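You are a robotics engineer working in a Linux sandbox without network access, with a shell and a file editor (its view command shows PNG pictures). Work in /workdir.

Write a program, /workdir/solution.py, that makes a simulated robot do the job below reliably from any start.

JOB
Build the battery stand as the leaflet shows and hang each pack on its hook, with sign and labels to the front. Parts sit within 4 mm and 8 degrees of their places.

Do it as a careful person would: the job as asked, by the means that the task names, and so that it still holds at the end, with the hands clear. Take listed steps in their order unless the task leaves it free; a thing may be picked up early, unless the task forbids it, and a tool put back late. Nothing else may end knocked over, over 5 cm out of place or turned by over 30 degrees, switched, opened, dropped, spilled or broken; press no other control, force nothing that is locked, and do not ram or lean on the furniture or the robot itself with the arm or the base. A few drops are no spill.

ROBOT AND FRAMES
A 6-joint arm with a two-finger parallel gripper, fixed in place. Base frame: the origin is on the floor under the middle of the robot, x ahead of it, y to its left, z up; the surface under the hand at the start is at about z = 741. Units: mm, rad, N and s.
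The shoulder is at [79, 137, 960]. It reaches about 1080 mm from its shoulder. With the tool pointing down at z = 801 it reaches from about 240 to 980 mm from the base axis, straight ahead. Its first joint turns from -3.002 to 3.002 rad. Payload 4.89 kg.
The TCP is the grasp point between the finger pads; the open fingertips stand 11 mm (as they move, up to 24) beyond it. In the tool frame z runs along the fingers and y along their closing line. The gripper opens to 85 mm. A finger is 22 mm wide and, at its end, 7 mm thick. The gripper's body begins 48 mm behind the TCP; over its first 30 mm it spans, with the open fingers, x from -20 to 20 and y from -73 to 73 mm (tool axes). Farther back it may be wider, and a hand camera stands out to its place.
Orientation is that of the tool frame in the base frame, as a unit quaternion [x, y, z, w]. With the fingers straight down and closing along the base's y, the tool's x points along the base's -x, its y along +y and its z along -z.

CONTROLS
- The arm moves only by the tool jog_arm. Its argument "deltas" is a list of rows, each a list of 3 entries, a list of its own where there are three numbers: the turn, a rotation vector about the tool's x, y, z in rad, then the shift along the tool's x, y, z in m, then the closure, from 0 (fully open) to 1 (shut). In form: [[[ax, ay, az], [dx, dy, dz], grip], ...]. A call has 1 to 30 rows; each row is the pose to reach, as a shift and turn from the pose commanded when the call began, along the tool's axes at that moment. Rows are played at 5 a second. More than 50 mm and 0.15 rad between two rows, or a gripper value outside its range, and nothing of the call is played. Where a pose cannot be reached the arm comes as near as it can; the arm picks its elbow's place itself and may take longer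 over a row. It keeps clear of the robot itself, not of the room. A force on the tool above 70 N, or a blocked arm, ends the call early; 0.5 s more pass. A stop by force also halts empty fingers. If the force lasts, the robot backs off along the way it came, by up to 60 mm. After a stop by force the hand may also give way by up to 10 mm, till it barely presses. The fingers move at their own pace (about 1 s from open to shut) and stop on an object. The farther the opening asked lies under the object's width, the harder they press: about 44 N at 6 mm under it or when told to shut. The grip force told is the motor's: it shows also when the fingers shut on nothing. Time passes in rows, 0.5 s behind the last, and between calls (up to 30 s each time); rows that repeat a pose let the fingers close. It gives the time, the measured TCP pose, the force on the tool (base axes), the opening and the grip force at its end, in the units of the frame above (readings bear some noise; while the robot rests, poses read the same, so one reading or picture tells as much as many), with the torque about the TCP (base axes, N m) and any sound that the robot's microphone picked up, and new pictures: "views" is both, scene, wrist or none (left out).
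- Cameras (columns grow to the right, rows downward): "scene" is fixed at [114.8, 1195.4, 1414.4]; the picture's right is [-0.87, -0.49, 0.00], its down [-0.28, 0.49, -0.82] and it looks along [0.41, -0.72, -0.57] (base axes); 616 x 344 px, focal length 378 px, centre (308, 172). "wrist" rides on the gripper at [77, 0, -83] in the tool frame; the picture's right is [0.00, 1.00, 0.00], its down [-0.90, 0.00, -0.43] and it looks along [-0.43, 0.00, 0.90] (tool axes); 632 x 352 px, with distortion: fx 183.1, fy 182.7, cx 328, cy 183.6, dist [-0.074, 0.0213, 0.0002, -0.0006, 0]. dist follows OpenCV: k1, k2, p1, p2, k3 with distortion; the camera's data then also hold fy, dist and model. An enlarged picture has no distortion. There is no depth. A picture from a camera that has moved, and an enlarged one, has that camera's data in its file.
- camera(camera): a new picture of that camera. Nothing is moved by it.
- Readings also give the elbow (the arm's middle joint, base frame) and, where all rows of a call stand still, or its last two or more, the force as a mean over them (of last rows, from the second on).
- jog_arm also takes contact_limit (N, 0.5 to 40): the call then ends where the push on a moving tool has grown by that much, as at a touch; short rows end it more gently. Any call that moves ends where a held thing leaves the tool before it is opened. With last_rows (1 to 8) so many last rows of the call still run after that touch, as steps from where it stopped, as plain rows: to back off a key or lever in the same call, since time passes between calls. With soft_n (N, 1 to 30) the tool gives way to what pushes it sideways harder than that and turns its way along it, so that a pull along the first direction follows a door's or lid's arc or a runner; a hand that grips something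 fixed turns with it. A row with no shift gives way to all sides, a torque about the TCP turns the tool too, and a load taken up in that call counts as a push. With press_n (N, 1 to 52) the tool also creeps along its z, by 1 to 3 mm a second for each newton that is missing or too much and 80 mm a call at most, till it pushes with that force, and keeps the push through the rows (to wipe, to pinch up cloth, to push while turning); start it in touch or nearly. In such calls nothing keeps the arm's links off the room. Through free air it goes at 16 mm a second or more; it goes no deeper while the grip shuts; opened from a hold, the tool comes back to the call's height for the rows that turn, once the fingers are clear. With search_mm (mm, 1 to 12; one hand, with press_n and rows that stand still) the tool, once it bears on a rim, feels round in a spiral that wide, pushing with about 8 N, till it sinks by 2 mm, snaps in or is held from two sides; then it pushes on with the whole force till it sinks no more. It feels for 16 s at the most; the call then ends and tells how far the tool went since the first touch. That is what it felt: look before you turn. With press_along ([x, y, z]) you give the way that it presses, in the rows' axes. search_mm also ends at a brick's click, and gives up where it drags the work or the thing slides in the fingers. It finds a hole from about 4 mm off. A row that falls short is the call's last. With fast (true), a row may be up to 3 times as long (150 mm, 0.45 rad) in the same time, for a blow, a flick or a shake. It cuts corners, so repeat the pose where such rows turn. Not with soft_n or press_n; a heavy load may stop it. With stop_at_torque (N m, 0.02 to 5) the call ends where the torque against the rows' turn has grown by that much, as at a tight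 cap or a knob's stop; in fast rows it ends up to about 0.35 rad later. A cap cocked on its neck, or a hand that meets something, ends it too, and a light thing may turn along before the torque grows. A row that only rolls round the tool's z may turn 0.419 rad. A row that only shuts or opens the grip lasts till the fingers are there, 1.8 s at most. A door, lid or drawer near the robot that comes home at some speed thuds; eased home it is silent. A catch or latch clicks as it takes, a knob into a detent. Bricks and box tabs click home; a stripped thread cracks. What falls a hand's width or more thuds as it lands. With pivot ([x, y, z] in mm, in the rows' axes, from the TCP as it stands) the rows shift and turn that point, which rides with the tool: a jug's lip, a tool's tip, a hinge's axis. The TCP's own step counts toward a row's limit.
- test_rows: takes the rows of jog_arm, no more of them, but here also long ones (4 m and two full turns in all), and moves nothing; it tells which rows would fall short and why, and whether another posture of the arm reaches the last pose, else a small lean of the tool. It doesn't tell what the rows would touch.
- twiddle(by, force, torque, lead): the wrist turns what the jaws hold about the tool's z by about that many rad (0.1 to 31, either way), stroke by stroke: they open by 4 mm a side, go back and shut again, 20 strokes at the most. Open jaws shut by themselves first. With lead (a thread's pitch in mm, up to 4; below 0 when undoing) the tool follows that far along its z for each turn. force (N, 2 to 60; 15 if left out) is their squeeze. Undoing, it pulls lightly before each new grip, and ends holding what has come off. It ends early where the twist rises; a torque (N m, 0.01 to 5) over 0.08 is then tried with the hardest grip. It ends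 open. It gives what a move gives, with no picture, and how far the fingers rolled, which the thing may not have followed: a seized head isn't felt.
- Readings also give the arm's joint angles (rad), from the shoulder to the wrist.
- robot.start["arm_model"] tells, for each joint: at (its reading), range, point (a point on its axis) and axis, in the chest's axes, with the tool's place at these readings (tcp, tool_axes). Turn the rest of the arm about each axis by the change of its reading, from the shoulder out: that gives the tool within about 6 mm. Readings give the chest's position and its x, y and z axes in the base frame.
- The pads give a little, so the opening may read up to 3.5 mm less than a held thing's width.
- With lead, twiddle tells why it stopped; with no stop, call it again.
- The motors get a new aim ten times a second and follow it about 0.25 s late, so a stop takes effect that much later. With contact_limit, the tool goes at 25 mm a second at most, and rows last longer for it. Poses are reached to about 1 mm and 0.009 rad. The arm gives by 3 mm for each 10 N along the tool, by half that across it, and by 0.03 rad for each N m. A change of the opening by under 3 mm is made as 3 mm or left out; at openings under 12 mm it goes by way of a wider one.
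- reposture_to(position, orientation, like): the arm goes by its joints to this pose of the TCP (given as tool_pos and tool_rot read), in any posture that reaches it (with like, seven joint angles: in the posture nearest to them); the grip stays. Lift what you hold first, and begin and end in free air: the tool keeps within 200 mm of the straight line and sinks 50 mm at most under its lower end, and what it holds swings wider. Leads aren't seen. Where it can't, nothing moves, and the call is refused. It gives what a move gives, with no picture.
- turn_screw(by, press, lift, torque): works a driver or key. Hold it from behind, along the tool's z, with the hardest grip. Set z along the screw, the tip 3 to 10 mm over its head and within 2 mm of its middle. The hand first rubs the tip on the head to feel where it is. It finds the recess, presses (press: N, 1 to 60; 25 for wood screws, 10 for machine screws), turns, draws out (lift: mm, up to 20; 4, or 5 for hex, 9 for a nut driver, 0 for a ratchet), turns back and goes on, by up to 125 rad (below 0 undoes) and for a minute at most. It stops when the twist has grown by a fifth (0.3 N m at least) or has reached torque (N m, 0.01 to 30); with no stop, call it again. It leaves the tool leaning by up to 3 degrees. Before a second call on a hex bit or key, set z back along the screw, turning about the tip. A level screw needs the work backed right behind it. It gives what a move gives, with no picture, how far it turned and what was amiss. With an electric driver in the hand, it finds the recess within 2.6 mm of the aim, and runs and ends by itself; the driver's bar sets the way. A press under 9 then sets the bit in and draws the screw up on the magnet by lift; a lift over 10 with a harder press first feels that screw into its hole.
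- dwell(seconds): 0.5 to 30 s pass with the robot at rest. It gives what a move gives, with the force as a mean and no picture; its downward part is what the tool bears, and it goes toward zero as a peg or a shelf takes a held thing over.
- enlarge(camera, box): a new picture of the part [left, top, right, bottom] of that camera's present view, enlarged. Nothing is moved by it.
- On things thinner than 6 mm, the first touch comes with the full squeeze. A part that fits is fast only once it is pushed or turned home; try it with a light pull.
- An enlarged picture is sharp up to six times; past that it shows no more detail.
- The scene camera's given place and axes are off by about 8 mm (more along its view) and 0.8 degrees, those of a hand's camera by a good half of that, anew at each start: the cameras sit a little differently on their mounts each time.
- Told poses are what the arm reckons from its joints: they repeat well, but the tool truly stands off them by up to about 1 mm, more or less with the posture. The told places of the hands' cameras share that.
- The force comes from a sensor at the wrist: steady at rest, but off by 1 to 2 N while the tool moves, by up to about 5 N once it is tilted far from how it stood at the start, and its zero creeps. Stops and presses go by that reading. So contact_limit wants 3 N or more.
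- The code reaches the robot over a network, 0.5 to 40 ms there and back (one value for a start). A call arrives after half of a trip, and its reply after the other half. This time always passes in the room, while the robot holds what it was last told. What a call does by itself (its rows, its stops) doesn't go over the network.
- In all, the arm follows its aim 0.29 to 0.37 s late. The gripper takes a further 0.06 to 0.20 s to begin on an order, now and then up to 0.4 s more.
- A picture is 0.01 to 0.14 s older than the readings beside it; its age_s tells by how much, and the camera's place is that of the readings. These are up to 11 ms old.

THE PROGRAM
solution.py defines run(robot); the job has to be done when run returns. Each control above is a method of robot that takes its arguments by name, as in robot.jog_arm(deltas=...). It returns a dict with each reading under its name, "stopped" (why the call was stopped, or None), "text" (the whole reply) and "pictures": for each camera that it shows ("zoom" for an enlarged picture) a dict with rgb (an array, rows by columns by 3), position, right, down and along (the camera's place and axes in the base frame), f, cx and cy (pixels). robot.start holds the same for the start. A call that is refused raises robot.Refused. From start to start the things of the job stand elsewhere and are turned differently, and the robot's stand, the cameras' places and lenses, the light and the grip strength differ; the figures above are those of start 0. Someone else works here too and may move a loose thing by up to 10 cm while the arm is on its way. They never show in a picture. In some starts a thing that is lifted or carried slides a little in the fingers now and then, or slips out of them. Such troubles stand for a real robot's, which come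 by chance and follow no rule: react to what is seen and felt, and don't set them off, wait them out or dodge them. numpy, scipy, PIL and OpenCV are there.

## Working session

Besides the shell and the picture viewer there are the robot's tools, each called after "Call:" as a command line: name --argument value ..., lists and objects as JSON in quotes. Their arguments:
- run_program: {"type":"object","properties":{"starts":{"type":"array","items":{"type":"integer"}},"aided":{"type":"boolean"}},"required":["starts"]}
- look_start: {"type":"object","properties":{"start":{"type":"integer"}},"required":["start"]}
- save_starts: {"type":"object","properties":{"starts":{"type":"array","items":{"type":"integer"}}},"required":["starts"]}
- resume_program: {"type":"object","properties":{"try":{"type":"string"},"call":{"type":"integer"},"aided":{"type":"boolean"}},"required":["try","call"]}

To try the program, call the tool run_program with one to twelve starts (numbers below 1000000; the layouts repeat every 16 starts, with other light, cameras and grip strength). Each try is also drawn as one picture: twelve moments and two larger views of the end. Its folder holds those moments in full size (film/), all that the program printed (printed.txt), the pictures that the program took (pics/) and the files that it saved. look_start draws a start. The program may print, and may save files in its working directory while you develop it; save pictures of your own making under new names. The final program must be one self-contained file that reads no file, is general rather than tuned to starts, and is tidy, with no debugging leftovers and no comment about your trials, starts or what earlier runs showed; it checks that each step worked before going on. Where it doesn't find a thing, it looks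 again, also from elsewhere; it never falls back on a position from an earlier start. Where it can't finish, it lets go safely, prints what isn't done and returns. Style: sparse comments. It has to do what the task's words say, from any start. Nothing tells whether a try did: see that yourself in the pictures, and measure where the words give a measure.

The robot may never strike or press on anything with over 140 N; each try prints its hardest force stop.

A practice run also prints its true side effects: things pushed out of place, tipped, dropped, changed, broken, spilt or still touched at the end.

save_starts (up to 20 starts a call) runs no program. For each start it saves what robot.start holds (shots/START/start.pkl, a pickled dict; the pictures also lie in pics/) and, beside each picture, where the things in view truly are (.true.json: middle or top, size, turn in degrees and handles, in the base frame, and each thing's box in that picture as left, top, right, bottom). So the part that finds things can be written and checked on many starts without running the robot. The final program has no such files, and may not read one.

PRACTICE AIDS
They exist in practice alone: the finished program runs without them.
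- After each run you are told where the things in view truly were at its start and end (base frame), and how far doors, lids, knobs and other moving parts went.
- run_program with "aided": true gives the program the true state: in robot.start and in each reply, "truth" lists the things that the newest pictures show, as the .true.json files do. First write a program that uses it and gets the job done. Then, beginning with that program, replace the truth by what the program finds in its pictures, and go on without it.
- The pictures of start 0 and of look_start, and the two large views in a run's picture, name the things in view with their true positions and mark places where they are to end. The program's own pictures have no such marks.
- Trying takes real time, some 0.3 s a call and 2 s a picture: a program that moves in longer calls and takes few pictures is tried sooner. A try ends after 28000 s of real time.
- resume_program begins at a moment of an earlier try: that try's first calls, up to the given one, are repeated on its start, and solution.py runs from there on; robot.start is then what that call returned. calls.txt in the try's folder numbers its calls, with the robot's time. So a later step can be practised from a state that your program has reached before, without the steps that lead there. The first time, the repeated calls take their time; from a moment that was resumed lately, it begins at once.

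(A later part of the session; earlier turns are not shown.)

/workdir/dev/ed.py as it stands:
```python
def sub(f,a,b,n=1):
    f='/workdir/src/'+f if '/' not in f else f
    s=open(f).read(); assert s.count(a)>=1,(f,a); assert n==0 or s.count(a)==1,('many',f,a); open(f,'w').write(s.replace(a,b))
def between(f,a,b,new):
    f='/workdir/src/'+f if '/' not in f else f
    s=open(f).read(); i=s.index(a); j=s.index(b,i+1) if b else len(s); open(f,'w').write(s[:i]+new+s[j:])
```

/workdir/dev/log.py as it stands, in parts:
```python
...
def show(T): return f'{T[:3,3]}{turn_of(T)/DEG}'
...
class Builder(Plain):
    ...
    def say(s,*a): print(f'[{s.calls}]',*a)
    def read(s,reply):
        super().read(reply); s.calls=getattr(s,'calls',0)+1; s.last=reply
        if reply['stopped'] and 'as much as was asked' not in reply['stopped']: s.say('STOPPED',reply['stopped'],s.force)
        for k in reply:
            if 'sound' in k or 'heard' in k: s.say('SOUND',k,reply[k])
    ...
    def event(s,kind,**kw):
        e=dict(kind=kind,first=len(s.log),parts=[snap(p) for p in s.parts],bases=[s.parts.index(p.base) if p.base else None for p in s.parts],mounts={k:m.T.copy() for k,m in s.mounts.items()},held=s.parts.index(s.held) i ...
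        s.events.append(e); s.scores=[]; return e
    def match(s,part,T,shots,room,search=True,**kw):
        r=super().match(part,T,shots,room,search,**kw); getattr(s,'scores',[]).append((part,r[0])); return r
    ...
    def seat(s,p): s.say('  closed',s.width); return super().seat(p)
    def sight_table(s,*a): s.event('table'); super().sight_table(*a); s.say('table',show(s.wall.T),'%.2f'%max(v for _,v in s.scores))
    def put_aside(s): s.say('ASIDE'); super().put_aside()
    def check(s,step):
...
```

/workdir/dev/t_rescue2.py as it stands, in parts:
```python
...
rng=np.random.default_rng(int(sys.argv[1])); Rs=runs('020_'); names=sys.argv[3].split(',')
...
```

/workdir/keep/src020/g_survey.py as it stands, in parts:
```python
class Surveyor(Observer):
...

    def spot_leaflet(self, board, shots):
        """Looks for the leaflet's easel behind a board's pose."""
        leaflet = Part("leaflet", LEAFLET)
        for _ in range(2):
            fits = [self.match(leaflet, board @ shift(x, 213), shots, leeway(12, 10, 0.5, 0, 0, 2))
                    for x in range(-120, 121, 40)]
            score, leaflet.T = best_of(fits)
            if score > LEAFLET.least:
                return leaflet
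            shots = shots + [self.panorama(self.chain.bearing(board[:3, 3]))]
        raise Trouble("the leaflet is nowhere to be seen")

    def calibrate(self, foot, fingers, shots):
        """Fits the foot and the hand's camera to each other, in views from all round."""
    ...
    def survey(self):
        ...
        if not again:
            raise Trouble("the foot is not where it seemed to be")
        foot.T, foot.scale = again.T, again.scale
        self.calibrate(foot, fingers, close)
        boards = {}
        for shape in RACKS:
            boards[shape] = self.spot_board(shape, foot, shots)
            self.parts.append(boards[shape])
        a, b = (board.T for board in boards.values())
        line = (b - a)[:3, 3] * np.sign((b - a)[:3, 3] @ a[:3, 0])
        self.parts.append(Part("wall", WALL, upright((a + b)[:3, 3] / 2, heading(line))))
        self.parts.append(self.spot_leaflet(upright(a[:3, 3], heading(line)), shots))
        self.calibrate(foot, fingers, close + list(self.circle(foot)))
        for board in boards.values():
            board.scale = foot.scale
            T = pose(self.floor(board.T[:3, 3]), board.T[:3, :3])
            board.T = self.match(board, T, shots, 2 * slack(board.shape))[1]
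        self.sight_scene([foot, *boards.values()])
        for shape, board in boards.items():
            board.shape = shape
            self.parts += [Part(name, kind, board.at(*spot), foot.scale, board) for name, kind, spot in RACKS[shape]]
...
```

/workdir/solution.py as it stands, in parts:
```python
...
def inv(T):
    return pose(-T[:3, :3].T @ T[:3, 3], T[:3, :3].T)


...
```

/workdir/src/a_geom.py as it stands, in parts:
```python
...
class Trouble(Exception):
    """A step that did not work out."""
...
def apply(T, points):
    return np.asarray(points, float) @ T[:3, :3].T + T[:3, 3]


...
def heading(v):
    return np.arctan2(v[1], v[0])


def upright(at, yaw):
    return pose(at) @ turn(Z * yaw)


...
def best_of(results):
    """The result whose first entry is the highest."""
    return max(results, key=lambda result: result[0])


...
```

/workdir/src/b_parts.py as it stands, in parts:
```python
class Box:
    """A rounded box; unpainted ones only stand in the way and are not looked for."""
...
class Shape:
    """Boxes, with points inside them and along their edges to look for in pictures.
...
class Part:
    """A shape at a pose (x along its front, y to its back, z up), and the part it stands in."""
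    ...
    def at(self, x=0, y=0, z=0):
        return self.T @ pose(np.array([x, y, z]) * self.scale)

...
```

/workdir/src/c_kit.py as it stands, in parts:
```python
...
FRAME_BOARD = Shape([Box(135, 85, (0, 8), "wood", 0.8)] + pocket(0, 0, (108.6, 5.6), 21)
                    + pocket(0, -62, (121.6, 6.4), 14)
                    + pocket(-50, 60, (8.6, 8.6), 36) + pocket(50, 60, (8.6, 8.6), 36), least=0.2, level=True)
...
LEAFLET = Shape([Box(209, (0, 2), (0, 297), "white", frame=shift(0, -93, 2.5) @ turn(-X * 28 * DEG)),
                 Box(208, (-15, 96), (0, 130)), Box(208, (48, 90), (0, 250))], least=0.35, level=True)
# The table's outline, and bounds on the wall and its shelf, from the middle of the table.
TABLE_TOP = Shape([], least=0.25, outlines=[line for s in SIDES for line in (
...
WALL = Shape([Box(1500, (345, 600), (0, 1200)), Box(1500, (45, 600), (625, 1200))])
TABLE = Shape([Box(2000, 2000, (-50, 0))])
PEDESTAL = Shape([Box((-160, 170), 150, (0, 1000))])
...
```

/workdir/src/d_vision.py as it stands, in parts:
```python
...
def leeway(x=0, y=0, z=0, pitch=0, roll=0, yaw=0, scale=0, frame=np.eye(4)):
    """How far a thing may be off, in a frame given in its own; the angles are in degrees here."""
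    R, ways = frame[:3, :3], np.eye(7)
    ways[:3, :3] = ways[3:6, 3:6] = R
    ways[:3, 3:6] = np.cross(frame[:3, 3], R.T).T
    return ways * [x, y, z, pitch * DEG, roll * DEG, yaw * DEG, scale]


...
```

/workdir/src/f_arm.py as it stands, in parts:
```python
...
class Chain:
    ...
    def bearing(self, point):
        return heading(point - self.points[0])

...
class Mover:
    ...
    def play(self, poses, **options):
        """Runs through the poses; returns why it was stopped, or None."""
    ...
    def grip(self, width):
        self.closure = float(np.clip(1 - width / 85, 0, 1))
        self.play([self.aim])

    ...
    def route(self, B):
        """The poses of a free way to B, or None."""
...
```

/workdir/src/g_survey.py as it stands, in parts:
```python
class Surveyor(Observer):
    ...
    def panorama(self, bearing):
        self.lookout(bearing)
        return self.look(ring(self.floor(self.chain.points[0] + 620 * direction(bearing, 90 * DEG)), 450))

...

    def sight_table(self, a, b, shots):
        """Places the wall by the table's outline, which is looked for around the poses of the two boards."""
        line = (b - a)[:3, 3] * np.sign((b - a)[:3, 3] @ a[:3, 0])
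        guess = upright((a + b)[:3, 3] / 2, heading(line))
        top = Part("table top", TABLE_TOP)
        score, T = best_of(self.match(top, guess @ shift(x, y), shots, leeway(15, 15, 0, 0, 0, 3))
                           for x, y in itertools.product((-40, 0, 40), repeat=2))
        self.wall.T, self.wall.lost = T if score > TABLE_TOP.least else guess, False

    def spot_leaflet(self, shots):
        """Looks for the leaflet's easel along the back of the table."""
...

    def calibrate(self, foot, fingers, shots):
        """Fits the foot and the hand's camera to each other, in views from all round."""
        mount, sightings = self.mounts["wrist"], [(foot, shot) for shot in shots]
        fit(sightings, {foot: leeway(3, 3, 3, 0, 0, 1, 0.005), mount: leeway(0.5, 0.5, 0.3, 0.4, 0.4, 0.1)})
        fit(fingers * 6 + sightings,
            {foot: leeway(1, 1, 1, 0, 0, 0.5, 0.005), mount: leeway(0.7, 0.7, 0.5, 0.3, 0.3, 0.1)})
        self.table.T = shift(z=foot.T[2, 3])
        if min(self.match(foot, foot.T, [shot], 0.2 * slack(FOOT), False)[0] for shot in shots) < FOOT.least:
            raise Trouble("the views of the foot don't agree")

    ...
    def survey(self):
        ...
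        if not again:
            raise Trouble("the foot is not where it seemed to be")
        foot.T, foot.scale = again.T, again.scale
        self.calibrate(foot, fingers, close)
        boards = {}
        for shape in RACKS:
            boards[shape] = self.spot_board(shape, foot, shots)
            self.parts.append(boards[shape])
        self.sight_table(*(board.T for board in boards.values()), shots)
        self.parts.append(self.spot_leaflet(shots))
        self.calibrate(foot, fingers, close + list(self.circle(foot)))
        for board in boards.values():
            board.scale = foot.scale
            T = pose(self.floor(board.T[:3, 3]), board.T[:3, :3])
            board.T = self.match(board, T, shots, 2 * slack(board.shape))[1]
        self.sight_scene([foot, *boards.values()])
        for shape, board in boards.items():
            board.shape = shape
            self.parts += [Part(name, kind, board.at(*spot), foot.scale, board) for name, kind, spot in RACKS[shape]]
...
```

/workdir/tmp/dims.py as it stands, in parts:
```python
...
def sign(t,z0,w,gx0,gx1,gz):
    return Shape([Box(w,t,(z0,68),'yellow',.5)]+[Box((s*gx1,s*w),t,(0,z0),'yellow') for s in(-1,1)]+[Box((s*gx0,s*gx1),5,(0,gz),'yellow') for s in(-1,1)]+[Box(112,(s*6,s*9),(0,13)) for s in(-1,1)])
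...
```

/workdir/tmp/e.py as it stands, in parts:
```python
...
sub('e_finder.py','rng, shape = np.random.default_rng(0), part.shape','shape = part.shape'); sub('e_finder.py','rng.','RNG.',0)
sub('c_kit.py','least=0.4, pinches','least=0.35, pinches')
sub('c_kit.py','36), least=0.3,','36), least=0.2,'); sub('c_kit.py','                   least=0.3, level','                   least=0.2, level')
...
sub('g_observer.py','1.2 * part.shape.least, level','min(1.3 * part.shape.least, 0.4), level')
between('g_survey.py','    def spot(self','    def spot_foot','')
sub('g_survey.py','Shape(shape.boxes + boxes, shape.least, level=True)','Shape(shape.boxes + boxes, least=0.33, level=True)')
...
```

```bash
cd /workdir && cat src/f_arm.py src/g_observer.py
```

```text
# ---------------------------------------------------------------- moving

class Chain:
    """The arm's kinematics, for choosing poses that it can reach."""
    # How far the upper arm may lean back without meeting the robot's mast, by the first joint's angle.
    MAST = (-1.6, -1.2, 0.35, 0.6, 0.8, 1.5), (-0.15, -0.55, -0.55, -0.32, -0.24, -0.19)

    def __init__(self, start):
        model = start["arm_model"]
        chest = pose(start["chest position"], np.array(start["chest axes"]).T)
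        used = [i for i, axis in enumerate(model["axis"]) if any(axis)]
        self.home = np.array(model["at"])[used]
        self.range = np.array(model["range"])[used]
        self.points = apply(chest, np.array(model["point"])[used])
        self.axes = unit(np.array(model["axis"])[used] @ chest[:3, :3].T)
        self.tool = tool_pose(start)

    def forward(self, q):
        """The tool's pose, and each joint's axis and a point on it."""
        R, t = np.eye(3), np.zeros(3)
        axes, points = [], []
        for axis, point, angle in zip(self.axes, self.points, q - self.home):
            axes.append(R @ axis)
            points.append(R @ point + t)
            R = R @ cv2.Rodrigues(axis * angle)[0]
            t = points[-1] - R @ point
        return pose(t, R) @ self.tool, np.array(axes), np.array(points)

    def links(self, q):
        """The bulk of the forearm and the wrist."""
        _, axes, points = self.forward(q)
        ends = [*points[2:5], points[5] - 100 * axes[5]]
        boxes = []
        for a, b, before, beyond in zip(ends, ends[1:], (50, 45, 40), (35, 55, 55)):
            along = unit(b - a)
            frame = upright(a, heading(along)) @ turn(-Y * np.arcsin(along[2]))
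            boxes.append(Box((-before, norm(b - a) + beyond), 42, 42, frame=frame))
        return Solids.of(boxes)

    def bearing(self, point):
        return heading(point - self.points[0])

    def joints(self, T, margin=0.25):
        """Joint angles for a tool pose in the starting posture, or None."""
        q = self.home.copy()
        q[0] += wrap(self.bearing(apply(T, -300 * Z)) - self.bearing(self.tool[:3, 3]))
        plumb = turn(swing(T[:3, 2], -Z)) @ T
        q[5] += heading(self.forward(q)[0][:3, :3].T @ plumb[:3, 0])
        for _ in range(25):
            now, axes, points = self.forward(q)
            error = np.r_[(T - now)[:3, 3] / 300, turn_of(T @ inv(now))]
            if norm(error) < 2e-3:
                q[5] = wrap(q[5])
                room = np.minimum(q - self.range[:, 0], self.range[:, 1] - q) * (1, 1, 1, 3, 1, 3)
                good = room.min() > margin and abs(np.sin(q[4])) > 0.15 + margin
                return q if good and q[1] > np.interp(q[0], *self.MAST) + (margin - 0.2) / 3 else None
            jacobian = np.hstack([np.cross(axes, now[:3, 3] - points) / 300, axes]).T
            step = np.linalg.solve(jacobian.T @ jacobian + 1e-3 * np.eye(6), jacobian.T @ error)
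            q += step / max(1, norm(step) / 0.6)
        return None

    def arc(self, A, B, step=40.0, angle=0.13):
        """Poses on the way from A to B that swings round the first joint."""
        sweep = self.bearing(B[:3, 3]) - self.bearing(A[:3, 3])
        base = pose(self.points[0])
        length = abs(sweep) * max(norm((T - base)[:2, 3]) for T in (A, B))
        poses = self.line(A, base @ turn(-Z * sweep) @ inv(base) @ B, step, angle, length / step)
        return [base @ turn(Z * sweep * (k + 1) / len(poses)) @ inv(base) @ T for k, T in enumerate(poses)]

    def line(self, A, B, step=40.0, angle=0.13, extra=0):
        """Poses on the straight way from A to B, rolling the way that the wrist allows."""
        leans = [swing(-Z, T[:3, 2]) for T in (A, B)]
        yaws = [heading(-(turn(-v) @ T)[:3, 0]) for v, T in zip(leans, (A, B))]
        roll = wrap(yaws[1] - yaws[0])
        if abs(roll) > 0.15 or norm((B - A)[:3, 3]) > 60:
            qa, qb = self.joints(A, -0.1), self.joints(B, -0.1)
            if qa is not None and qb is not None:
                allowed = (qb[0] - qa[0]) - (qb[5] - qa[5])
                roll = allowed + wrap(roll - allowed)
        sweep = abs(roll) + norm(leans[1] - leans[0])
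        count = int(np.ceil(max(np.hypot(norm((B - A)[:3, 3]) / step, extra), sweep / angle + extra, 1)))
        return [pose(A[:3, 3] + k * (B - A)[:3, 3]) @ turn(leans[0] + k * (leans[1] - leans[0]))
                @ hand((0, 0, 0), yaws[0] + k * roll) for k in np.arange(1, count + 1) / count]


def tool_pose(reply):
    return pose(reply["tool_pos"], Rotation.from_quat(reply["tool_rot"]).as_matrix())


class Mover:
    """Moves the tool, and what it holds, clear of the things that it knows."""

    def __init__(self, robot):
        self.robot = robot
        self.chain = Chain(robot.start)
        self.table, self.wall = Part("table", TABLE, shift(z=TABLE_HEIGHT)), Part("wall", WALL)
        self.wall.lost = True
        self.parts = [self.table, self.wall, Part("pedestal", PEDESTAL)]
        self.held = self.hold = None
        self.closure = 0.0
        self.read(robot.start)
        self.aim = self.tool.copy()

    def read(self, reply):
        self.tool = tool_pose(reply)
        self.angles = np.delete(reply["joint angles"], 2)
        self.width = reply["grip_width"]
        self.force = np.array(reply.get("mean force", reply["contact_force"]))
        if self.held:
            self.held.T = self.tool @ self.hold

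    def anchor(self, T):
        """Takes T for the commanded pose, as far as the readings bear that out."""
        self.aim = T.copy()
        if norm((T - self.tool)[:3, 3]) > 1.2:
            self.aim[:3, 3] = self.tool[:3, 3]
        if norm(turn_of(T @ inv(self.tool))) > 0.014:
            self.aim[:3, :3] = self.tool[:3, :3]

    def rows(self, poses):
        steps = [inv(self.aim) @ T for T in poses]
        return [[turn_of(D).tolist(), (D[:3, 3] / 1000).tolist(), self.closure] for D in steps]

    def play(self, poses, **options):
        """Runs through the poses; returns why it was stopped, or None."""
        for first in range(0, len(poses), 30):
            chunk, before = poses[first:first + 30], self.width
            reply = self.robot.jog_arm(deltas=self.rows(chunk), **options)
            self.read(reply)
            stopped = reply["stopped"]
            if not stopped and norm((chunk[-1] - self.tool)[:3, 3]) > 12:
                stopped = "the arm fell short"
            self.anchor(chunk[-1])
            if self.held and (self.width < 0.4 * before or "left the tool" in (stopped or "")):
                part, self.held = self.held, None
                part.lost = True
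                raise Trouble(f"the {part.name} slipped out of the fingers")
            if stopped:
                return stopped
        return None

    def move(self, T, step=40.0, **options):
        return self.play(self.chain.line(self.aim, T, step) + [T], **options)

    def grip(self, width):
        self.closure = float(np.clip(1 - width / 85, 0, 1))
        self.play([self.aim])

    def weigh(self):
        self.play([self.aim] * 7)
        return self.force

    def settle(self, T, point):
        """Corrects the aim until this point of the tool's frame reads as it should at pose T."""
        for _ in range(4):
            error, twist = apply(T, point) - apply(self.tool, point), turn_of(T @ inv(self.tool))
            aim = self.aim.copy()
            if np.abs(twist).max() > 0.007:
                aim[:3, :3] = turn(0.7 * twist)[:3, :3] @ aim[:3, :3]
                error = (T - self.tool)[:3, 3]
            elif np.abs(error).max() < 0.55:
                break
            self.play([pose(np.clip(0.9 * error, -2, 2) * (np.abs(error) > 0.45)) @ aim] * 2)
        self.anchor(T)

    def things(self, *skip):
        return sum((p.solids for p in self.parts if not (p.lost or p is self.held or p in skip)), Solids())

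    @contextlib.contextmanager
    def avoiding(self, part):
        self.parts.append(part)
        try:
            yield
        finally:
            self.parts.remove(part)

    def load(self):
        """The hand and what it holds, with room for that to slide, in the tool's frame."""
        carried = self.held.shape.solids.moved(self.hold, self.held.scale) if self.held else Solids()
        return gripper(self.width) + carried + carried.moved(shift(z=15))

    def clearance(self, T, things, load, margin=0.25):
        """The room around the arm and its load at a tool pose; far below zero if out of reach."""
        q = self.chain.joints(T, margin)
        return -np.inf if q is None else (load.moved(T) + self.chain.links(q)).gap(things)

    def headroom(self, T, margin):
        return self.clearance(T, Solids() if self.wall.lost else self.wall.solids, gripper(self.width), margin)

    def raised(self, T, z):
        """The pose at height z, drawn in until it is within reach and clear of the shelf."""
        T = shift(z=z - T[2, 3]) @ T
        for _ in range(12):
            if self.headroom(T, 0.2) > 20:
                break
            T = pose(-20 * direction(self.chain.bearing(T[:3, 3]), np.pi / 2)) @ T
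        return T

    def detours(self, A, B):
        """Rows of the room wanted and the stops on a way: straight, over the top, or beginning and ending aside."""
        for wanted, aside in [(18, 0 * Z), (5, 0 * Z)] + [(5, aside) for aside in ring(10 * Z, 45)[::2]]:
            a, b = (pose(aside) @ T for T in (A, B))
            yield wanted, [A, a, b, B]
            for rise in (0, 30, 60, 100, 140, 190, 240, 300):
                z = max(a[2, 3], b[2, 3]) + rise
                yield wanted, [A, a, self.raised(a, z), self.raised(b, z), b, B]

    def route(self, B):
        """The poses of a free way to B, or None."""
        A, things, load = self.aim, self.things(), self.load()
        ends = [(T[:3, 3], max(self.clearance(T, things, load, -0.1), least)) for T, least in ((A, -20), (B, 0))]

        def free(T, wanted):
            need = min(wanted, *(room - 1.5 + 0.3 * max(0, norm(T[:3, 3] - at) - 45) for at, room in ends))
            return self.clearance(T, things, load, 0.1) > need

        for wanted, stops in self.detours(A, B):
            legs = [(a, b) for a, b in zip(stops, stops[1:]) if not np.allclose(a, b)]
            if all(free(T, wanted) for a, b in legs for T in self.chain.arc(a, b, 20, 0.2)):
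                route = [T for a, b in legs for T in self.chain.arc(a, b) + [b]] + [B]
                verdict = self.robot.test_rows(deltas=self.rows(route[::1 + len(route) // 30]))
                if "robot's body" not in verdict["text"]:
                    return route
        return None

    def go(self, B, route=None):
        route = route or self.route(B)
        stopped = self.play(route) if route else "there is no free way for the arm"
        if stopped:
            raise Trouble(stopped)


# ---------------------------------------------------------------- looking

class Observer(Mover):
    """Takes pictures and keeps the model of the things true to them."""
    GRAIN = 0.3

    def __init__(self, robot):
        super().__init__(robot)
        self.mounts = {"wrist": Mount(), "scene": Mount()}

    def zoom(self, camera, box, most=np.inf):
        picture = self.robot.enlarge(camera=camera, box=[float(v) for v in box])["pictures"]["zoom"]
        return Shot(picture, self.mounts[camera], self.bulk() + (self.held.solids if self.held else Solids()), most)

    def bulk(self):
        return gripper(self.width).moved(self.tool) + self.chain.links(self.angles)

    def look(self, points, camera="wrist", margin=8):
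        """An enlarged picture of the points, and of the margin around them, from where the camera is."""
        lens = self.robot.start["pictures"][camera]
        told = self.tool @ CAMERA if camera == "wrist" else camera_pose(lens)
        q = apply(inv(told @ self.mounts[camera].T), (points[:, None] + margin * CUBE).reshape(-1, 3))
        rays = np.c_[np.clip(q[:, :2] / np.maximum(q[:, 2:], 5), -2, 2), np.ones(len(q))]
        matrix = np.array([[lens["f"], 0, lens["cx"]], [0, lens["f"], lens["cy"]], [0, 0, 1]])
        pixels = cv2.projectPoints(rays, 0 * X, 0 * X, matrix, np.array(lens.get("dist", np.zeros(5))))[0][:, 0]
        size = np.array(lens["rgb"].shape[1::-1])
        low, high = np.clip(pixels.min(axis=0), 0, size), np.clip(pixels.max(axis=0), 0, size)
        half = np.maximum((high - low) / 2, size / 11.8)
        middle = np.clip((low + high) / 2, half, size - half)
        return self.zoom(camera, [*(middle - half), *(middle + half)], max(q[:, 2].mean(), 80) / self.GRAIN)

    def view(self, points, toward, distance=220, skip=()):
        """Brings the hand's camera to see the points, from as near the direction `toward` as it can."""
        centre = (points.min(axis=0) + points.max(axis=0)) / 2
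        distance = max(distance, 2 * norm(points - centre).max())
        things, screens = self.things(), self.things(self.table, *skip)
        load = self.load() if self.held else gripper(85)
        options = []
        for azimuth, tilt, far in itertools.product(range(0, 360, 30), (10, 22, 35, 48), (1, 1.35, 1.7)):
            back = direction(heading(toward) + azimuth * DEG, tilt * DEG)
            eye = centre + back * distance * far
            cost = norm(back - toward) + 0.3 * far + 0.7 * screens.hide(points, eye).mean()
            for roll, pan in itertools.product(range(0, 360, 45), (-22, 22) if self.held else (0,)):
                T = (pose(eye) @ turn(swing(Z, back)) @ hand((0, 0, 0), heading(back) + roll * DEG, -10 * DEG)
                     @ turn(X * pan * DEG) @ pose(-CAMERA[:3, 3]))
                x, y, z = (apply(inv(T), points) - CAMERA[:3, 3]).T
                missed = ((x < -0.58 * z) | (x > 0.33 * z) | (np.abs(y) > 1.2 * z)).mean()
                options.append((cost + 1.5 * missed + 0.2 * lean(T) + 0.05 * norm(T[:3, 0] - self.aim[:3, 0]), T))
        for _, T in sorted(options, key=lambda option: option[0]):
            route = self.clearance(T, things, load) > 22 and self.route(T)
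            if route:
                self.go(T, route)
                if self.closure and not self.held:
                    self.grip(85)
                return
        raise Trouble("the camera can't get a view")

    def tour(self, points, azimuths, tilt=35, distance=220, skip=(), front=None):
        """Stops at views of the points from these azimuths, in degrees from the front or the robot's side."""
        centre = points.mean(axis=0)
        front = heading(self.chain.points[0] - centre if front is None else front)
        ways = [direction(front + azimuth * DEG, tilt * DEG) for azimuth in azimuths]
        for toward in sorted(ways, key=lambda way: way @ (centre - self.tool[:3, 3])):
            yield self.view(points, toward, distance, skip)

    def screens(self, *skip):
        return self.things(*skip, *(p for p in self.parts if not p.shape.painted))

    def riders(self, part):
        return [p for p in self.parts if p.base is part]

    def update(self, part, T):
        """Moves a part of the model, with all that stands in it."""
        for rider in self.riders(part):
            self.update(rider, T @ inv(part.T) @ rider.T)
        part.T = T

    def match(self, part, T, shots, room, search=True):
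        """The score and pose of the best fit of the part near pose T."""
        guess = part.placed(T)
        return fit([(guess, shot) for shot in shots], {guess: room}, self.screens(part), search), guess.T

    def confirm(self, part):
        """Whether the part is still in its place, as seen from where the camera is; refines its pose."""
        shot, room = self.look(part.corners, margin=12), slack(part.shape)
        score, T = self.match(part, part.T, [shot], room * (1.5, 1.5, 1.5, 0.2, 0.2, 1.5, 0))
        sight = unit(part.centre - shot.T[:3, 3])
        if score < 0.8 * part.shape.least or norm(np.cross(sight, part.placed(T).centre - part.centre)) > 3.5:
            return False
        self.update(part, self.match(part, part.T, part.shots + [shot] * 2, 0.5 * room)[1])
        return True

    def measure(self, *parts):
        """Fits the parts to new pictures; returns those that are not where they were thought to be."""
        points = np.vstack([part.corners for part in parts])
        last = parts[-1]
        front = None if last.shape.twin or last.shape.level or last.T[2, 2] < 0.9 else -last.T[:3, 1]
        views = [[self.look(part.corners, margin=14) for part in parts]
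                 for _ in self.tour(points, (-50, 50), skip=parts, front=front)]
        missing = []
        for part, shots in zip(parts, zip(*views)):
            part.shots = list(shots)
            score, T = self.match(part, part.T, shots, slack(part.shape))
            if score > part.shape.least and markings(part.placed(T), shots, self.screens(part)) > -0.1:
                self.update(part, T)
            else:
                missing.append(part)
        return missing

    def locate(self, *parts):
        """Makes sure of where the parts are, wherever that may be."""
        known = [part for part in parts if not part.lost]
        missing = self.measure(*known) if known else []
        carriers = {part.root for part in missing if part.root.shape.level}
        if carriers:
            for carrier in carriers:
                self.track(carrier)
            missing = self.measure(*missing)
        for part in parts:
            if part.shape.level and part in missing:
                raise Trouble(f"the {part.name} can't be made out")
            if part.lost or part in missing:
                self.find(part)

    def relocate(self, *parts):
        """Locates parts that seem to have been moved."""
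        if parts[0].root.shape.level:
            self.track(parts[0].root)
        self.locate(*parts)

    def spot(self, part, looks, shots, centre, radius, doubt=0.0):
        """Searches the shots for a level part; `looks` is its shape with all that it carries."""
        family, room = self.family(part), leeway(2, 2, min(doubt, 1.5), 0, 0, 1, 0.004 * (doubt > 0))
        for _ in range(3):
            fits = []
            for merit, guess in search(part, shots, self.things(*family), centre, radius, doubt):
                for T in (guess.T, guess.T @ FLIP):
                    found = Part(part.name, looks, T, guess.scale)
                    score = fit([(found, shot) for shot in shots], {found: room}, self.screens(*family))
                    fits.append((score + merit, score, found))
            _, score, found = best_of(fits)
            if score > looks.least:
                return found
        return None

    def track(self, part):
        """Finds the foot or a board anew, keeping the hand above wherever it may have been moved to."""
        family = [p for p in self.family(part) if not p.lost]
        looks = Shape([box.moved(pose(D[:3, 3] / part.scale, D[:3, :3])) for p in family
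                       for D in [inv(part.T) @ p.T] for box in p.shape.boxes], min(1.3 * part.shape.least, 0.4), level=True)
        zone = Part("zone", Shape([Box(*looks.size[:2] / 2 + 100, (0, looks.size[2]))]), part.T)
        sunk = part.T[2, 3] + looks.size[2] + 25 - self.load().moved(self.aim).corners()[:, 2].min()
        self.go(self.raised(self.aim, self.aim[2, 3] + max(sunk, 0)))
        with self.avoiding(zone):
            shots = self.overview(self.floor(part.centre))
        found = self.spot(part, looks, shots, self.floor(part.centre), 260)
        if found and norm(part.placed(found.T).corners - part.corners).max() > 3:
            self.update(part, found.T)

    def overview(self, centre):
        return [self.look(ring(centre, 230)) for _ in self.tour(ring(centre, 160), (-120, 0, 120), 25, 380)]

    def floor(self, point):
        return np.r_[point[:2], self.table.T[2, 3]]

    def family(self, part):
        return [part] + [p for rider in self.riders(part) for p in self.family(rider)]

    def find(self, part):
        """Searches the table for a loose part, beginning where it was last."""
        finds = []
        part.lost, part.base = True, None
        for rider in self.riders(part):
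            rider.base = None
        for lead in self.leads(part):
            finds.append(self.examine(part, lead))
            if finds[-1][0] > 1.35 * part.shape.least:
                break
        score, T, shots = best_of(finds)
        if score < part.shape.least:
            raise Trouble(f"the {part.name} is nowhere to be seen")
        part.T, part.shots, part.lost, part.strayed = T, shots, False, True

    def leads(self, part):
        """Poses in which the part may be, from wide views."""
        if part.solids.gap(self.things()) < 3:
            yield part.placed(part.T)
        for centre in [part.centre] + [p.centre for p in self.parts if p.shape in (FOOT, *RACKS)]:
            centre, visited = self.floor(centre), []
            for _, lead in search(part, self.overview(centre), self.things(), centre, 260):
                if len(visited) < 2 and all(norm(lead.centre - spot) > 30 for spot in visited):
                    visited.append(lead.centre)
                    yield lead

    def examine(self, part, lead):
        """Looks closely where the part seems to lie; returns the best rating, its pose and the pictures."""
        radius = norm(part.shape.size) / 2 + 25
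        points = np.vstack([ring(lead.centre, 0.7 * radius), lead.corners])
        with self.avoiding(lead):
            shots = [self.look(points, margin=20) for _ in self.tour(points, (-120, 0, 120), skip=[lead])]
        poses = [self.match(part, lead.T, shots, 4 * slack(part.shape))[1]]
        poses += [guess.T for _, guess in search(part, shots, self.things(), self.floor(lead.centre), radius)]
        rating, T = best_of(self.rate(part, T, shots) for T in poses)
        return rating, self.right_way_round(part, T, shots), shots

    def rate(self, part, T, shots):
        """Fits the part near pose T and rates that by every view, by its paint and by how it rests."""
        score, T = self.match(part, T, shots, slack(part.shape))
        guess, screens = part.placed(T), self.screens(part)
        worst = min(self.match(part, T, [shot], leeway(), False)[0] for shot in shots)
        paint = min(painted_share(guess, shots, screens) / 0.35, 1)
        misfit = np.clip((abs(guess.solids.gap(self.things(part))) - 2) / 40, 0, 0.15)
        return (score + worst) / 2 * paint - misfit + 0.2 * markings(guess, shots, screens), T

    def right_way_round(self, part, T, shots, handicap=0.0):
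        """Of the poses that fill the same space as T, the one that explains the most edges."""
        body = Solids.of([box for box in part.shape.painted if box.half.max() > 5]).corners() * part.scale
        size, middle, fits = np.ptp(body, axis=0), pose((body.min(axis=0) + body.max(axis=0)) / 2), []
        for Q in QUARTER_TURNS:
            if np.allclose(np.abs(apply(Q, size)), size):
                rating, U = self.rate(part, T @ middle @ Q @ inv(middle), shots)
                solids = part.placed(U).solids + self.screens(part)
                count = sum(Edges(part.placed(U), shot, solids + shot.cover).count for shot in shots)
                fits.append(((rating - 0.15 - 0.08 * (U[2, 2] < -0.9) - handicap * bool(fits)) * count, U))
        return best_of(fits)[1]
```

```bash
cd /workdir && grep -n "beige" src/*.py; python3 - <<'E'
exec(open('/workdir/dev/ed.py').read())
between('g_survey.py','    def sight_table','    def calibrate','''    def spot_leaflet(self, board, shots):
        """Looks for the leaflet's easel behind a board."""
        leaflet, x = Part("leaflet", LEAFLET), apply(inv(self.wall.T), board.centre)[0]
        for reach in (120, 280):
            fits = [self.match(leaflet, self.wall.at(x + aside, 213), shots, leeway(12, 10, 0.5, 0, 0, 2))
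                    for aside in range(-reach, reach + 1, 40)]
            score, leaflet.T = best_of(fits)
            if score > LEAFLET.least:
                return leaflet
            shots = shots + [self.panorama(self.chain.bearing(board.centre))]
        raise Trouble("the leaflet is nowhere to be seen")

''')
sub('g_survey.py','''        self.sight_table(*(board.T for board in boards.values()), shots)
        self.parts.append(self.spot_leaflet(shots))
''','''        a, b = (board.T for board in boards.values())
        line = (b - a)[:3, 3] * np.sign((b - a)[:3, 3] @ a[:3, 0])
        self.wall.T, self.wall.lost = upright((a + b)[:3, 3] / 2, heading(line)), False
        self.parts.append(self.spot_leaflet(boards[FRAME_BOARD], shots))
''')
between('c_kit.py',"# The table's outline",'TABLE = Shape','''# Bounds on the wall and its shelf, from the middle of the table, which is midway between the boards.
WALL = Shape([Box(1500, (335, 600), (0, 1200)), Box(1500, (45, 600), (625, 1200))])
''')
sub('/workdir/dev/log.py',"""    def sight_table(s,*a): s.event('table'); super().sight_table(*a); s.say('table',show(s.wall.T),'%.2f'%max(v for _,v in s.scores))
""",'')
E
grep -n "beige" -B6 -A6 src/d_vision.py; cat dev/phantom.py; cat dev/t_rescue.py dev/t_rescue2.py; cat dev/odd.sh
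```

```text
src/c_kit.py:60:    ((-600, 350 * s, 0), (600, 350 * s, 0), s * Y, "beige"), ((600 * s, -350, 0), (600 * s, 350, 0), s * X, "beige"))])
src/d_vision.py:7:         "beige": (10, 0, -8, -11)}
1-
2-# ---------------------------------------------------------------- seeing
3-
4-TINTS = {"red": (4, -4, 0, -1.2), "orange": (4, -4, 0, -1.2), "yellow": (0, 6, -6, -2.7),
5-         "green": (-6, 6, 0, -0.9), "blue": (-5, 0, 5, -1), "black": (-3, -3, 0, 28.3),
6-         "white": (-9, 0, 12, -12.7), "steel": (-12, 0, 12, 3.8), "wood": (12, -18, 0, 32),
7:         "beige": (10, 0, -8, -11)}
8-
9-
10-def tint(rgb, paint):
11-    """A number that is positive on this paint, and lower by one or more on what lies around it."""
12-    return np.log(rgb + 12) @ np.float32(TINTS[paint][:3]) + TINTS[paint][3]
13-


Logged=Builder
class Builder(Logged):
    def __init__(s,robot):
        super().__init__(robot); s.rng=np.random.default_rng(int(robot.start['pictures']['scene']['rgb'].sum())); s.n=0
        s.when=set(s.rng.choice(10,2,replace=False).tolist())
    def plan(s,part,start,goal,pinches):
        if s.n in s.when and part.base and part.root.name=='board':
            root=part.root if s.rng.random()<.5 else s.foot
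            for _ in range(200):
                D=pose(root.T[:3,3]+s.rng.uniform(20,100)*direction(s.rng.uniform(0,7),np.pi/2))@turn(Z*s.rng.uniform(-.3,.3))@pose(-root.T[:3,3])
                fam=s.family(root)
                if sum((p.placed(D@p.T).solids for p in fam),Solids()).gap(s.things(s.table,*fam))>5: break
            s.say('PHANTOM',root.name,show(inv(root.T)@D@root.T)); s.update(root,D@root.T)
            if root is s.foot: goal=D@goal
            else: start=part.T
        s.n+=1
        return super().plan(part,start,goal,pinches)
exec(open('/workdir/dev/lib.py').read())
def solve(B,st,verbose=True):
    p=st.part; out=[]; t=time.time()
    for _ in range(5):
        g=B.plan(p,st.place(),st.pinches)
        if g: out.append('GO(%.0f,%.0f)'%(lean(g.T@g.tool)/DEG,lean(st.place()@g.tool)/DEG)); break
        for rest in B.stages(p,st.place(),st.pinches):
            g=B.plan(p,rest,p.shape.pinches)
            if g: p.T=rest; out.append('%s@%s'%(rest[2,:3].round().astype(int),apply(inv(B.wall.T),p.centre)[:2].round().astype(int))); break
        else:
            L=[]; B.grip=B.release=lambda *a:None
            def move(T,*a,**k): L.append(T); B.tool=T
            B.move=move
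            try: T=p.T; B.shove(p); p.lost=False; p.T=pose((L[1]-L[0])[:3,3]*.8)@T; out.append('SHOVE %.0f/%.0f'%(norm((L[1]-L[0])[:3,3]),lean(L[0])/DEG))
            except Trouble: out.append('STUCK'); break
    return ' '.join(out)+' %.0fs'%(time.time()-t)
if __name__=='__main__':
    for a in sys.argv[1:]:
        r,call=a.split(':'); R=Run(r); e=[e for e in R.kind('measure') if e['call']<int(call)][-1]; B=R.state(e)
        p=B.parts[e['index'][0]] if len(e['index'])==1 else [p for p in B.parts if p.lost][0]; p.lost=False; st=[s for s in steps_of(B) if s.part is p][0]
        print(a,p.name,solve(B,st),flush=True)
__name__='x'; exec(open('/workdir/dev/t_rescue.py').read())
rng=np.random.default_rng(int(sys.argv[1])); Rs=runs('020_'); names=sys.argv[3].split(',')
for n in range(int(sys.argv[2])):
    R=Rs[rng.integers(len(Rs))]; name=names[n%len(names)]
    es=[e for e in R.kind('regauge') if name in e['parts'][e['index']][0]]; B=R.state(es[rng.integers(len(es))]); p=B.held; B.held=None
    st=[s for s in steps_of(B) if s.part is p][0]; foot=st.part and [q for q in B.parts if q.name=='foot'][0]; board=[q for q in B.parts if q.name==('hb' if name in('hook','pack') else 'fb')][0]
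    while True:
        k=rng.uniform(-.1,1.1); at=foot.T[:3,3]*k+board.T[:3,3]*(1-k)+np.r_[rng.normal(0,50,2),0]; Q=QUARTER_TURNS[rng.integers(24)]
        if slenderness(p,Q)>4: continue
        T=upright(at,rng.uniform(0,7))@shift(*-p.placed(Q).centre[:2],-p.placed(Q).solids.corners()[:,2].min())@Q
        z=next((z for z in (0,8*p.scale,12*p.scale,14*p.scale) if p.placed(shift(z=z+1)@T).solids.gap(B.things(p))>0),None)
        if z is not None: break
    p.T=shift(z=z)@T; p.base=None
    print(R.name,p.name,Q[2,:3].astype(int),'z%.0f'%z,apply(inv(foot.T),p.centre)[:2].round(),'->',solve(B,st),flush=True)
#!/bin/bash
# usage: odd.sh run [lines]
grep -v '^$' /workdir/runs/$1/printed.txt | sed 's/  */ /g; s/ yaw [-0-9.]*//' | cut -c1-150 | grep -E 'PHANTOM|SHOVE|DROP|LEFT|FAILED|MISSING|Trying|Looking|FIND|TRACK|BARRED|EXAM|Stopped|RESTAGE|ASIDE|JAM|MISSED|OFF|CRASH|STOPPED|SOUND|Error|built' | head -${2:-14}
```

```bash
cd /workdir && cat dev/lib.py; cat src/b_parts.py | sed -n 95,158p
```

```text
import glob, pickle, sys, time, os
from PIL import Image
for _f in sorted(glob.glob('/workdir/src/*.py')): exec(compile(open(_f).read(),_f,'exec'))
np.set_printoptions(precision=2,suppress=True,linewidth=170)
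def draw(shot,parts,others=(),k=1,crop=None):
    im=cv2.resize((255*(shot.rgb.clip(0,255)/255)**.75).astype(np.uint8),None,fx=k,fy=k,interpolation=cv2.INTER_CUBIC)
    for part in parts:
        e=Edges(part,shot,part.solids+(others or Solids())+shot.cover)
        if not e.count: continue
        e.measure(4); pl,m=e.nearest(np.zeros(e.count),1.)
        for p,w in zip(e.pixels,m):
            cv2.circle(im,tuple(np.rint(((p+.5)*k-.5)*16).astype(int)),12,(0,255,0) if w>.4 else (255,0,255),-1,cv2.LINE_AA,4)
    return im
def tile(ims,cols,name='tmp/a.png',sc=1):
    h=max(i.shape[0] for i in ims); w=max(i.shape[1] for i in ims); rows=(len(ims)+cols-1)//cols
    M=np.zeros((h*rows,w*cols,3),np.uint8)
    for k,i in enumerate(ims): M[k//cols*h:k//cols*h+i.shape[0],k%cols*w:k%cols*w+i.shape[1]]=i
    if sc!=1: M=cv2.resize(M,None,fx=sc,fy=sc,interpolation=cv2.INTER_AREA)
    Image.fromarray(M).save('/workdir/'+name)
def show(T): return f'{T[:3,3]} {turn_of(T)/DEG}'
def merit(sights,others,width):
    tot=0;n=0
    for part,shot in sights:
        e=Edges(part,shot,part.solids+(others or Solids())+shot.cover)
        if e.count:
            e.measure(int(3*width+1)); tot+=e.nearest(np.zeros(e.count),width)[1]@e.weight; n+=e.weight.sum()
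    return tot/max(n,1)
def tune(make,P,sets,refit,plan=((3,2.),(1.5,1.5),(.6,1.),(.4,1.))):
    def put(Q):
        sh=make(**Q)
        for sights,_ in sets:
            for part,_ in sights: part.shape=sh
    for span,width in plan:
        for k in P:
            xs=P[k]+np.linspace(-span,span,9); ys=[]
            for x in xs:
                put({**P,k:x}); ys.append(np.mean([merit(s,o,width) for s,o in sets]))
            P[k]=round(float(xs[np.argmax(ndimage.gaussian_filter1d(ys,.7,mode='nearest'))]),2)
        put(P); r=refit()
    print(P,r)
    return P
def grid(im,u0,u1,v0,v1,k,st=5):
    im=np.ascontiguousarray(im); o=im.copy()
    for u in range(int(np.ceil(u0/st))*st,int(u1),st):
        x=int((u-u0)*k); cv2.line(o,(x,0),(x,9999),(255,0,0) if u%(2*st) else (0,0,255),1)
        if u%(2*st)==0: cv2.putText(im,str(u),(x+2,12),0,.4,(0,0,0),1)
    for v in range(int(np.ceil(v0/st))*st,int(v1),st):
        y=int((v1-v)*k); cv2.line(o,(0,y),(9999,y),(255,0,0) if v%(2*st) else (0,0,255),1)
        if v%(2*st)==0: cv2.putText(im,str(v),(2,y-2),0,.4,(0,0,0),1)
    return cv2.addWeighted(im,.7,o,.3,0)
def ortho(shot,O,U,V,u0,u1,v0,v1,k,st=5):
    u,v=np.meshgrid(np.arange(u0,u1,1/k),np.arange(v1,v0,-1/k))
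    im=shot.sample(shot.project(O+u[...,None]*U+v[...,None]*V)).astype(np.uint8)
    return grid(im,u0,u1,v0,v1,k,st)
SH={'table':TABLE,'pedestal':PEDESTAL,'foot':FOOT,'sign':SIGN,'cross bar':BAR,'bar':BAR,'post':POST,'hook':HOOK,'fb':FRAME_BOARD,'hb':HOOK_BOARD,'leaflet':LEAFLET,'wall':WALL,**{c+' pack':PACKS[c] for c in PACKS}}
NAMES={'post':'forked post','cross bar':'cross bar','sign':'header sign','hook':'display hook','foot':'stand foot','fb':'frame parts board','hb':'hook and battery board',**{c+' pack':'battery pack' for c in PACKS}}
def load_old(f):
    L=pickle.load(open(f,'rb'))
    for r in L:
        m=Mount(); m.T=r['mount']; r['shot']=Shot(r['pic'],m,Solids(*r['cover']),r['most']); ps=[]
        for n,k,T,sc,lost in r['parts']:
            p=Part(n,PACKS[k] if k else SH[n],T,sc); p.lost=lost; p.key=k; ps.append(p)
        r['parts']=ps
    return L
SETS=[f for f in sorted(glob.glob('/workdir/runs/01[12]_*/data.pkl')) if os.path.getsize(f)>1e5]
class Run:
    def __init__(s,d):
        s.d=d=d if d.startswith('/') else '/workdir/runs/'+d; s.name=d.split('/')[-1].replace('_start','/')
        s.log,s.events=pickle.load(open(d+'/data.pkl','rb')); s.files=sorted(glob.glob(d+'/pics/*_zoom.png'),key=lambda f:int(f.split('/')[-1].split('_')[0]))
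    def rgb(s,n):
        r=s.log[n]
        return cv2.imdecode(r['jpg'],1) if 'jpg' in r else np.array(Image.open(s.files[n]).convert('RGB'))
    def shot(s,n,mounts):
        r=s.log[n]; x=Shot({**r['pic'],'rgb':s.rgb(n)},mounts[r['camera']],Solids(*r['cover']),r['most']); x.truth=r['truth']; x.n=n; return x
    def state(s,e):
        B=Builder.__new__(Builder); B.parts=[]
        for n,T,sc,lost in e['parts']:
            p=Part(n,SH[n],T,sc); p.lost=lost; B.parts.append(p)
            if n=='leaflet' and s.name<'015':
                t=[t for r in s.log for t in r['truth'] if 'leaf' in t['name']][0]; p.T=upright(np.r_[t['centre'][:2],t['foot_top_z'][0]],t['yaw']*DEG)
        B.chain=Chain(pickle.load(open('/workdir/shots/%d/start.pkl'%(int(s.name.split('/')[1])%16),'rb'))); B.failed_grips=[]; B.robot=type('R',(),dict(test_rows=lambda **k:dict(text=''))); B.table=B.parts[0]; B.closure=0; B.wall=next((p for p in B.parts if p.name=='wall'),None); B.mounts={}
        for k,T in e['mounts'].items(): B.mounts[k]=Mount(); B.mounts[k].T=T
        r=s.log[min(e['first'],len(s.log)-1)]; B.tool=e.get('tool',r['tool']); B.width=e.get('width',r['width']); B.aim=B.tool
        for p,b in zip(B.parts,e.get('bases',[])): p.base=None if b is None else B.parts[b]
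        B.held=None if e['held'] is None else B.parts[e['held']]
        if B.held: B.hold=inv(B.tool)@B.held.T
        B.shot=lambda n:s.shot(n,B.mounts); it=itertools.count(e['first'])
        B.look=lambda *a,**k:B.shot(next(it)); B.view=B.go=lambda *a,**k:None; B.tour=lambda p,az,*a,**k:az
        return B
    def kind(s,*k): return [e for e in s.events if e['kind'] in k]
def runs(pat): return [Run(os.path.dirname(f)) for p in pat.split(',') for f in sorted(glob.glob(f'/workdir/runs/{p}*/data.pkl'.replace('/*/','/')))]
def true_of(p,shots):
    ts=[t for x in shots for t in x.truth if t['name']==NAMES[p.name]]
    return min(ts,key=lambda t:norm(p.centre-t['centre'])) if ts else None
def label(im,t):
    im=np.ascontiguousarray(im); cv2.putText(im,t,(3,14),0,.45,(0,0,0),3); cv2.putText(im,t,(3,14),0,.45,(255,255,0),1); return im
def fitto(im,w,h):
    k=min(w/im.shape[1],h/im.shape[0]); return cv2.resize(im,None,fx=k,fy=k,interpolation=cv2.INTER_AREA if k<1 else cv2.INTER_CUBIC)
def gaps(B,T,load,skip=()):
    q=B.chain.joints(T,-.1)
    if q is None: return None
    return q,[(p.name,round(float(g),1)) for p in B.parts if p is not B.held and p not in skip and (g:=load.moved(T).gap(p.solids))<10],[(p.name,round(float(g),1)) for p in B.parts if p is not B.held and (g:=B.chain.links(q).gap(p.solids))<20]
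def steps_of(B): return leaflet(next(p for p in B.parts if p.name=='foot'),B.parts)
        for i, sa, sb in itertools.product(range(3), SIDES, SIDES):
            j, k = (i + 1) % 3, (i + 2) % 3
            axes, reach = box.frame[:3, :3].T, box.half[i] - box.radius
            if reach < 0.5:
                continue
            a, b = sa * axes[j], sb * axes[k]
            middle = box.frame[:3, 3] + a * box.half[j] + b * box.half[k]
            points = self.spread(middle - reach * axes[i], middle + reach * axes[i])
            sides = np.array([a + b, a - b, b - a])
            vacant = np.array([~self.solids.contain(points + 0.1 * side) for side in sides]).T
            for point, free in zip(points, vacant):
                if free.sum() % 2:
                    radius = box.radius * free[0]
                    yield point - radius * (a + b), axes[i], a, b, sides[free][0], radius, box.paint

    def faces(self):
        """Spots on the painted faces, and their normals."""
        spots, normals = [], []
        for box, axis, side in itertools.product(self.painted, range(3), SIDES):
            local = RNG.uniform(-0.7, 0.7, (int(2 + 2 * np.sqrt(box.half.prod() / box.half[axis])), 3))
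            local[:, axis] = side
            spots += list(apply(box.frame, local * box.half))
            normals += [side * box.frame[:3, axis]] * len(local)
        return np.array(spots), np.array(normals)

    @staticmethod
    def spread(start, end):
        count = int(np.ceil(2.2 * np.sqrt(norm(end - start))))
        return start + np.outer((np.arange(count) + 1) / (count + 1), end - start)


class Part:
    """A shape at a pose (x along its front, y to its back, z up), and the part it stands in."""

    def __init__(self, name, shape, T=np.eye(4), scale=1.0, base=None):
        self.name, self.shape, self.T, self.scale, self.base = name, shape, T, scale, base
        self.lost = self.strayed = False
        self.shots = []

    @property
    def centre(self):
        return self.world(self.shape.centre)

    @property
    def corners(self):
        return self.world(self.shape.corners)

    @property
    def solids(self):
        return self.shape.solids.moved(self.T, self.scale)

    @property
    def root(self):
        return self.base.root if self.base else self

    def at(self, x=0, y=0, z=0):
        return self.T @ pose(np.array([x, y, z]) * self.scale)

    def world(self, points):
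        return apply(self.T, np.array(points) * self.scale)

    def placed(self, T):
        return Part(self.name, self.shape, T, self.scale)
```

```bash
cd /workdir && export OMP_NUM_THREADS=1 && python3 - <<'E'
exec(open('/workdir/dev/ed.py').read())
sub('d_vision.py',''',
         "beige": (10, 0, -8, -11)}''','}')
E
cat > dev/drop.py <<'E'


Logged=Builder
class Builder(Logged):
    def __init__(s,robot):
        super().__init__(robot); s.rng=np.random.default_rng(int(robot.start['pictures']['scene']['rgb'].sum())+SEED)
        s.when=set(s.rng.choice(10,NDROP,replace=False,p=np.array([1,1,2,1,1,1,1,1,1,2])/12).tolist())
    def go(s,B,route=None):
        k=next((k for k,st in enumerate(s.steps) if st.part is s.held),None)
        if k in s.when:
            s.when.remove(k); route=route or s.route(B)
            if route:
                s.play(route[:1+s.rng.integers(len(route))]); p=s.held
                s.say('DROP',p.name,apply(inv(s.foot.T),p.centre)); s.held=None; p.lost=True
                s.grip(s.width+8); s.play([s.aim]*3); s.grip(0)
                raise Trouble(f"the {p.name} slipped out of the fingers")
        super().go(B,route)
SEED=0; NDROP=2
E
ls runs | grep 021 | head -20; (time python3 dev/t_rescue2.py 1 5 hook,pack,post,bar,sign) > /tmp/r1.txt 2>&1 & (time python3 dev/t_rescue2.py 2 5 hook,pack,post,bar,sign) > /tmp/r2.txt 2>&1; wait; cat /tmp/r1.txt /tmp/r2.txt
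```

```text
021_start46
021_start47
021_start48
021_start49
021_start50
021_start51
021_start52
021_start53
021_start54
021_start55
021_start56
021_start58
020/27 hook [-1  0  0] z7 [-18. -53.] -> [-1  0  0]@[ 484 -171] GO(38,52) 19s
020/13 orange pack [0 1 0] z8 [-10. -78.] -> [0 0 1]@[-118 -223] GO(8,8) 23s
020/8 post [0 1 0] z11 [19. 52.] -> GO(53,38) 0s
020/7 cross bar [0 1 0] z11 [63. 40.] -> [0 1 0]@[ 83 113] GO(15,90) 27s
020/1 sign [ 0 -1  0] z12 [-14. -24.] -> [1 0 0]@[ 424 -174] GO(45,45) 24s

real	1m34.541s
user	1m34.181s
sys	0m0.040s
020/8 hook [0 0 1] z0 [  7. -96.] -> GO(0,0) 0s
020/8 blue pack [ 0 -1  0] z11 [ -2. -98.] -> [0 0 1]@[-189 -223] GO(8,8) 23s
020/3 post [1 0 0] z12 [ 65. -41.] -> GO(38,52) 0s
020/5 cross bar [ 0 -1  0] z11 [38. 11.] -> GO(23,90) 1s
020/11 sign [0 1 0] z11 [-53.  94.] -> [-1  0  0]@[ 424 -174] GO(45,45) 26s

real	0m51.098s
user	0m50.833s
sys	0m0.048s
```

```bash
cd /workdir && cat src/*.py dev/log.py dev/drop.py > solution.py && python3 -c "import solution"
```

```text
(no output)
```

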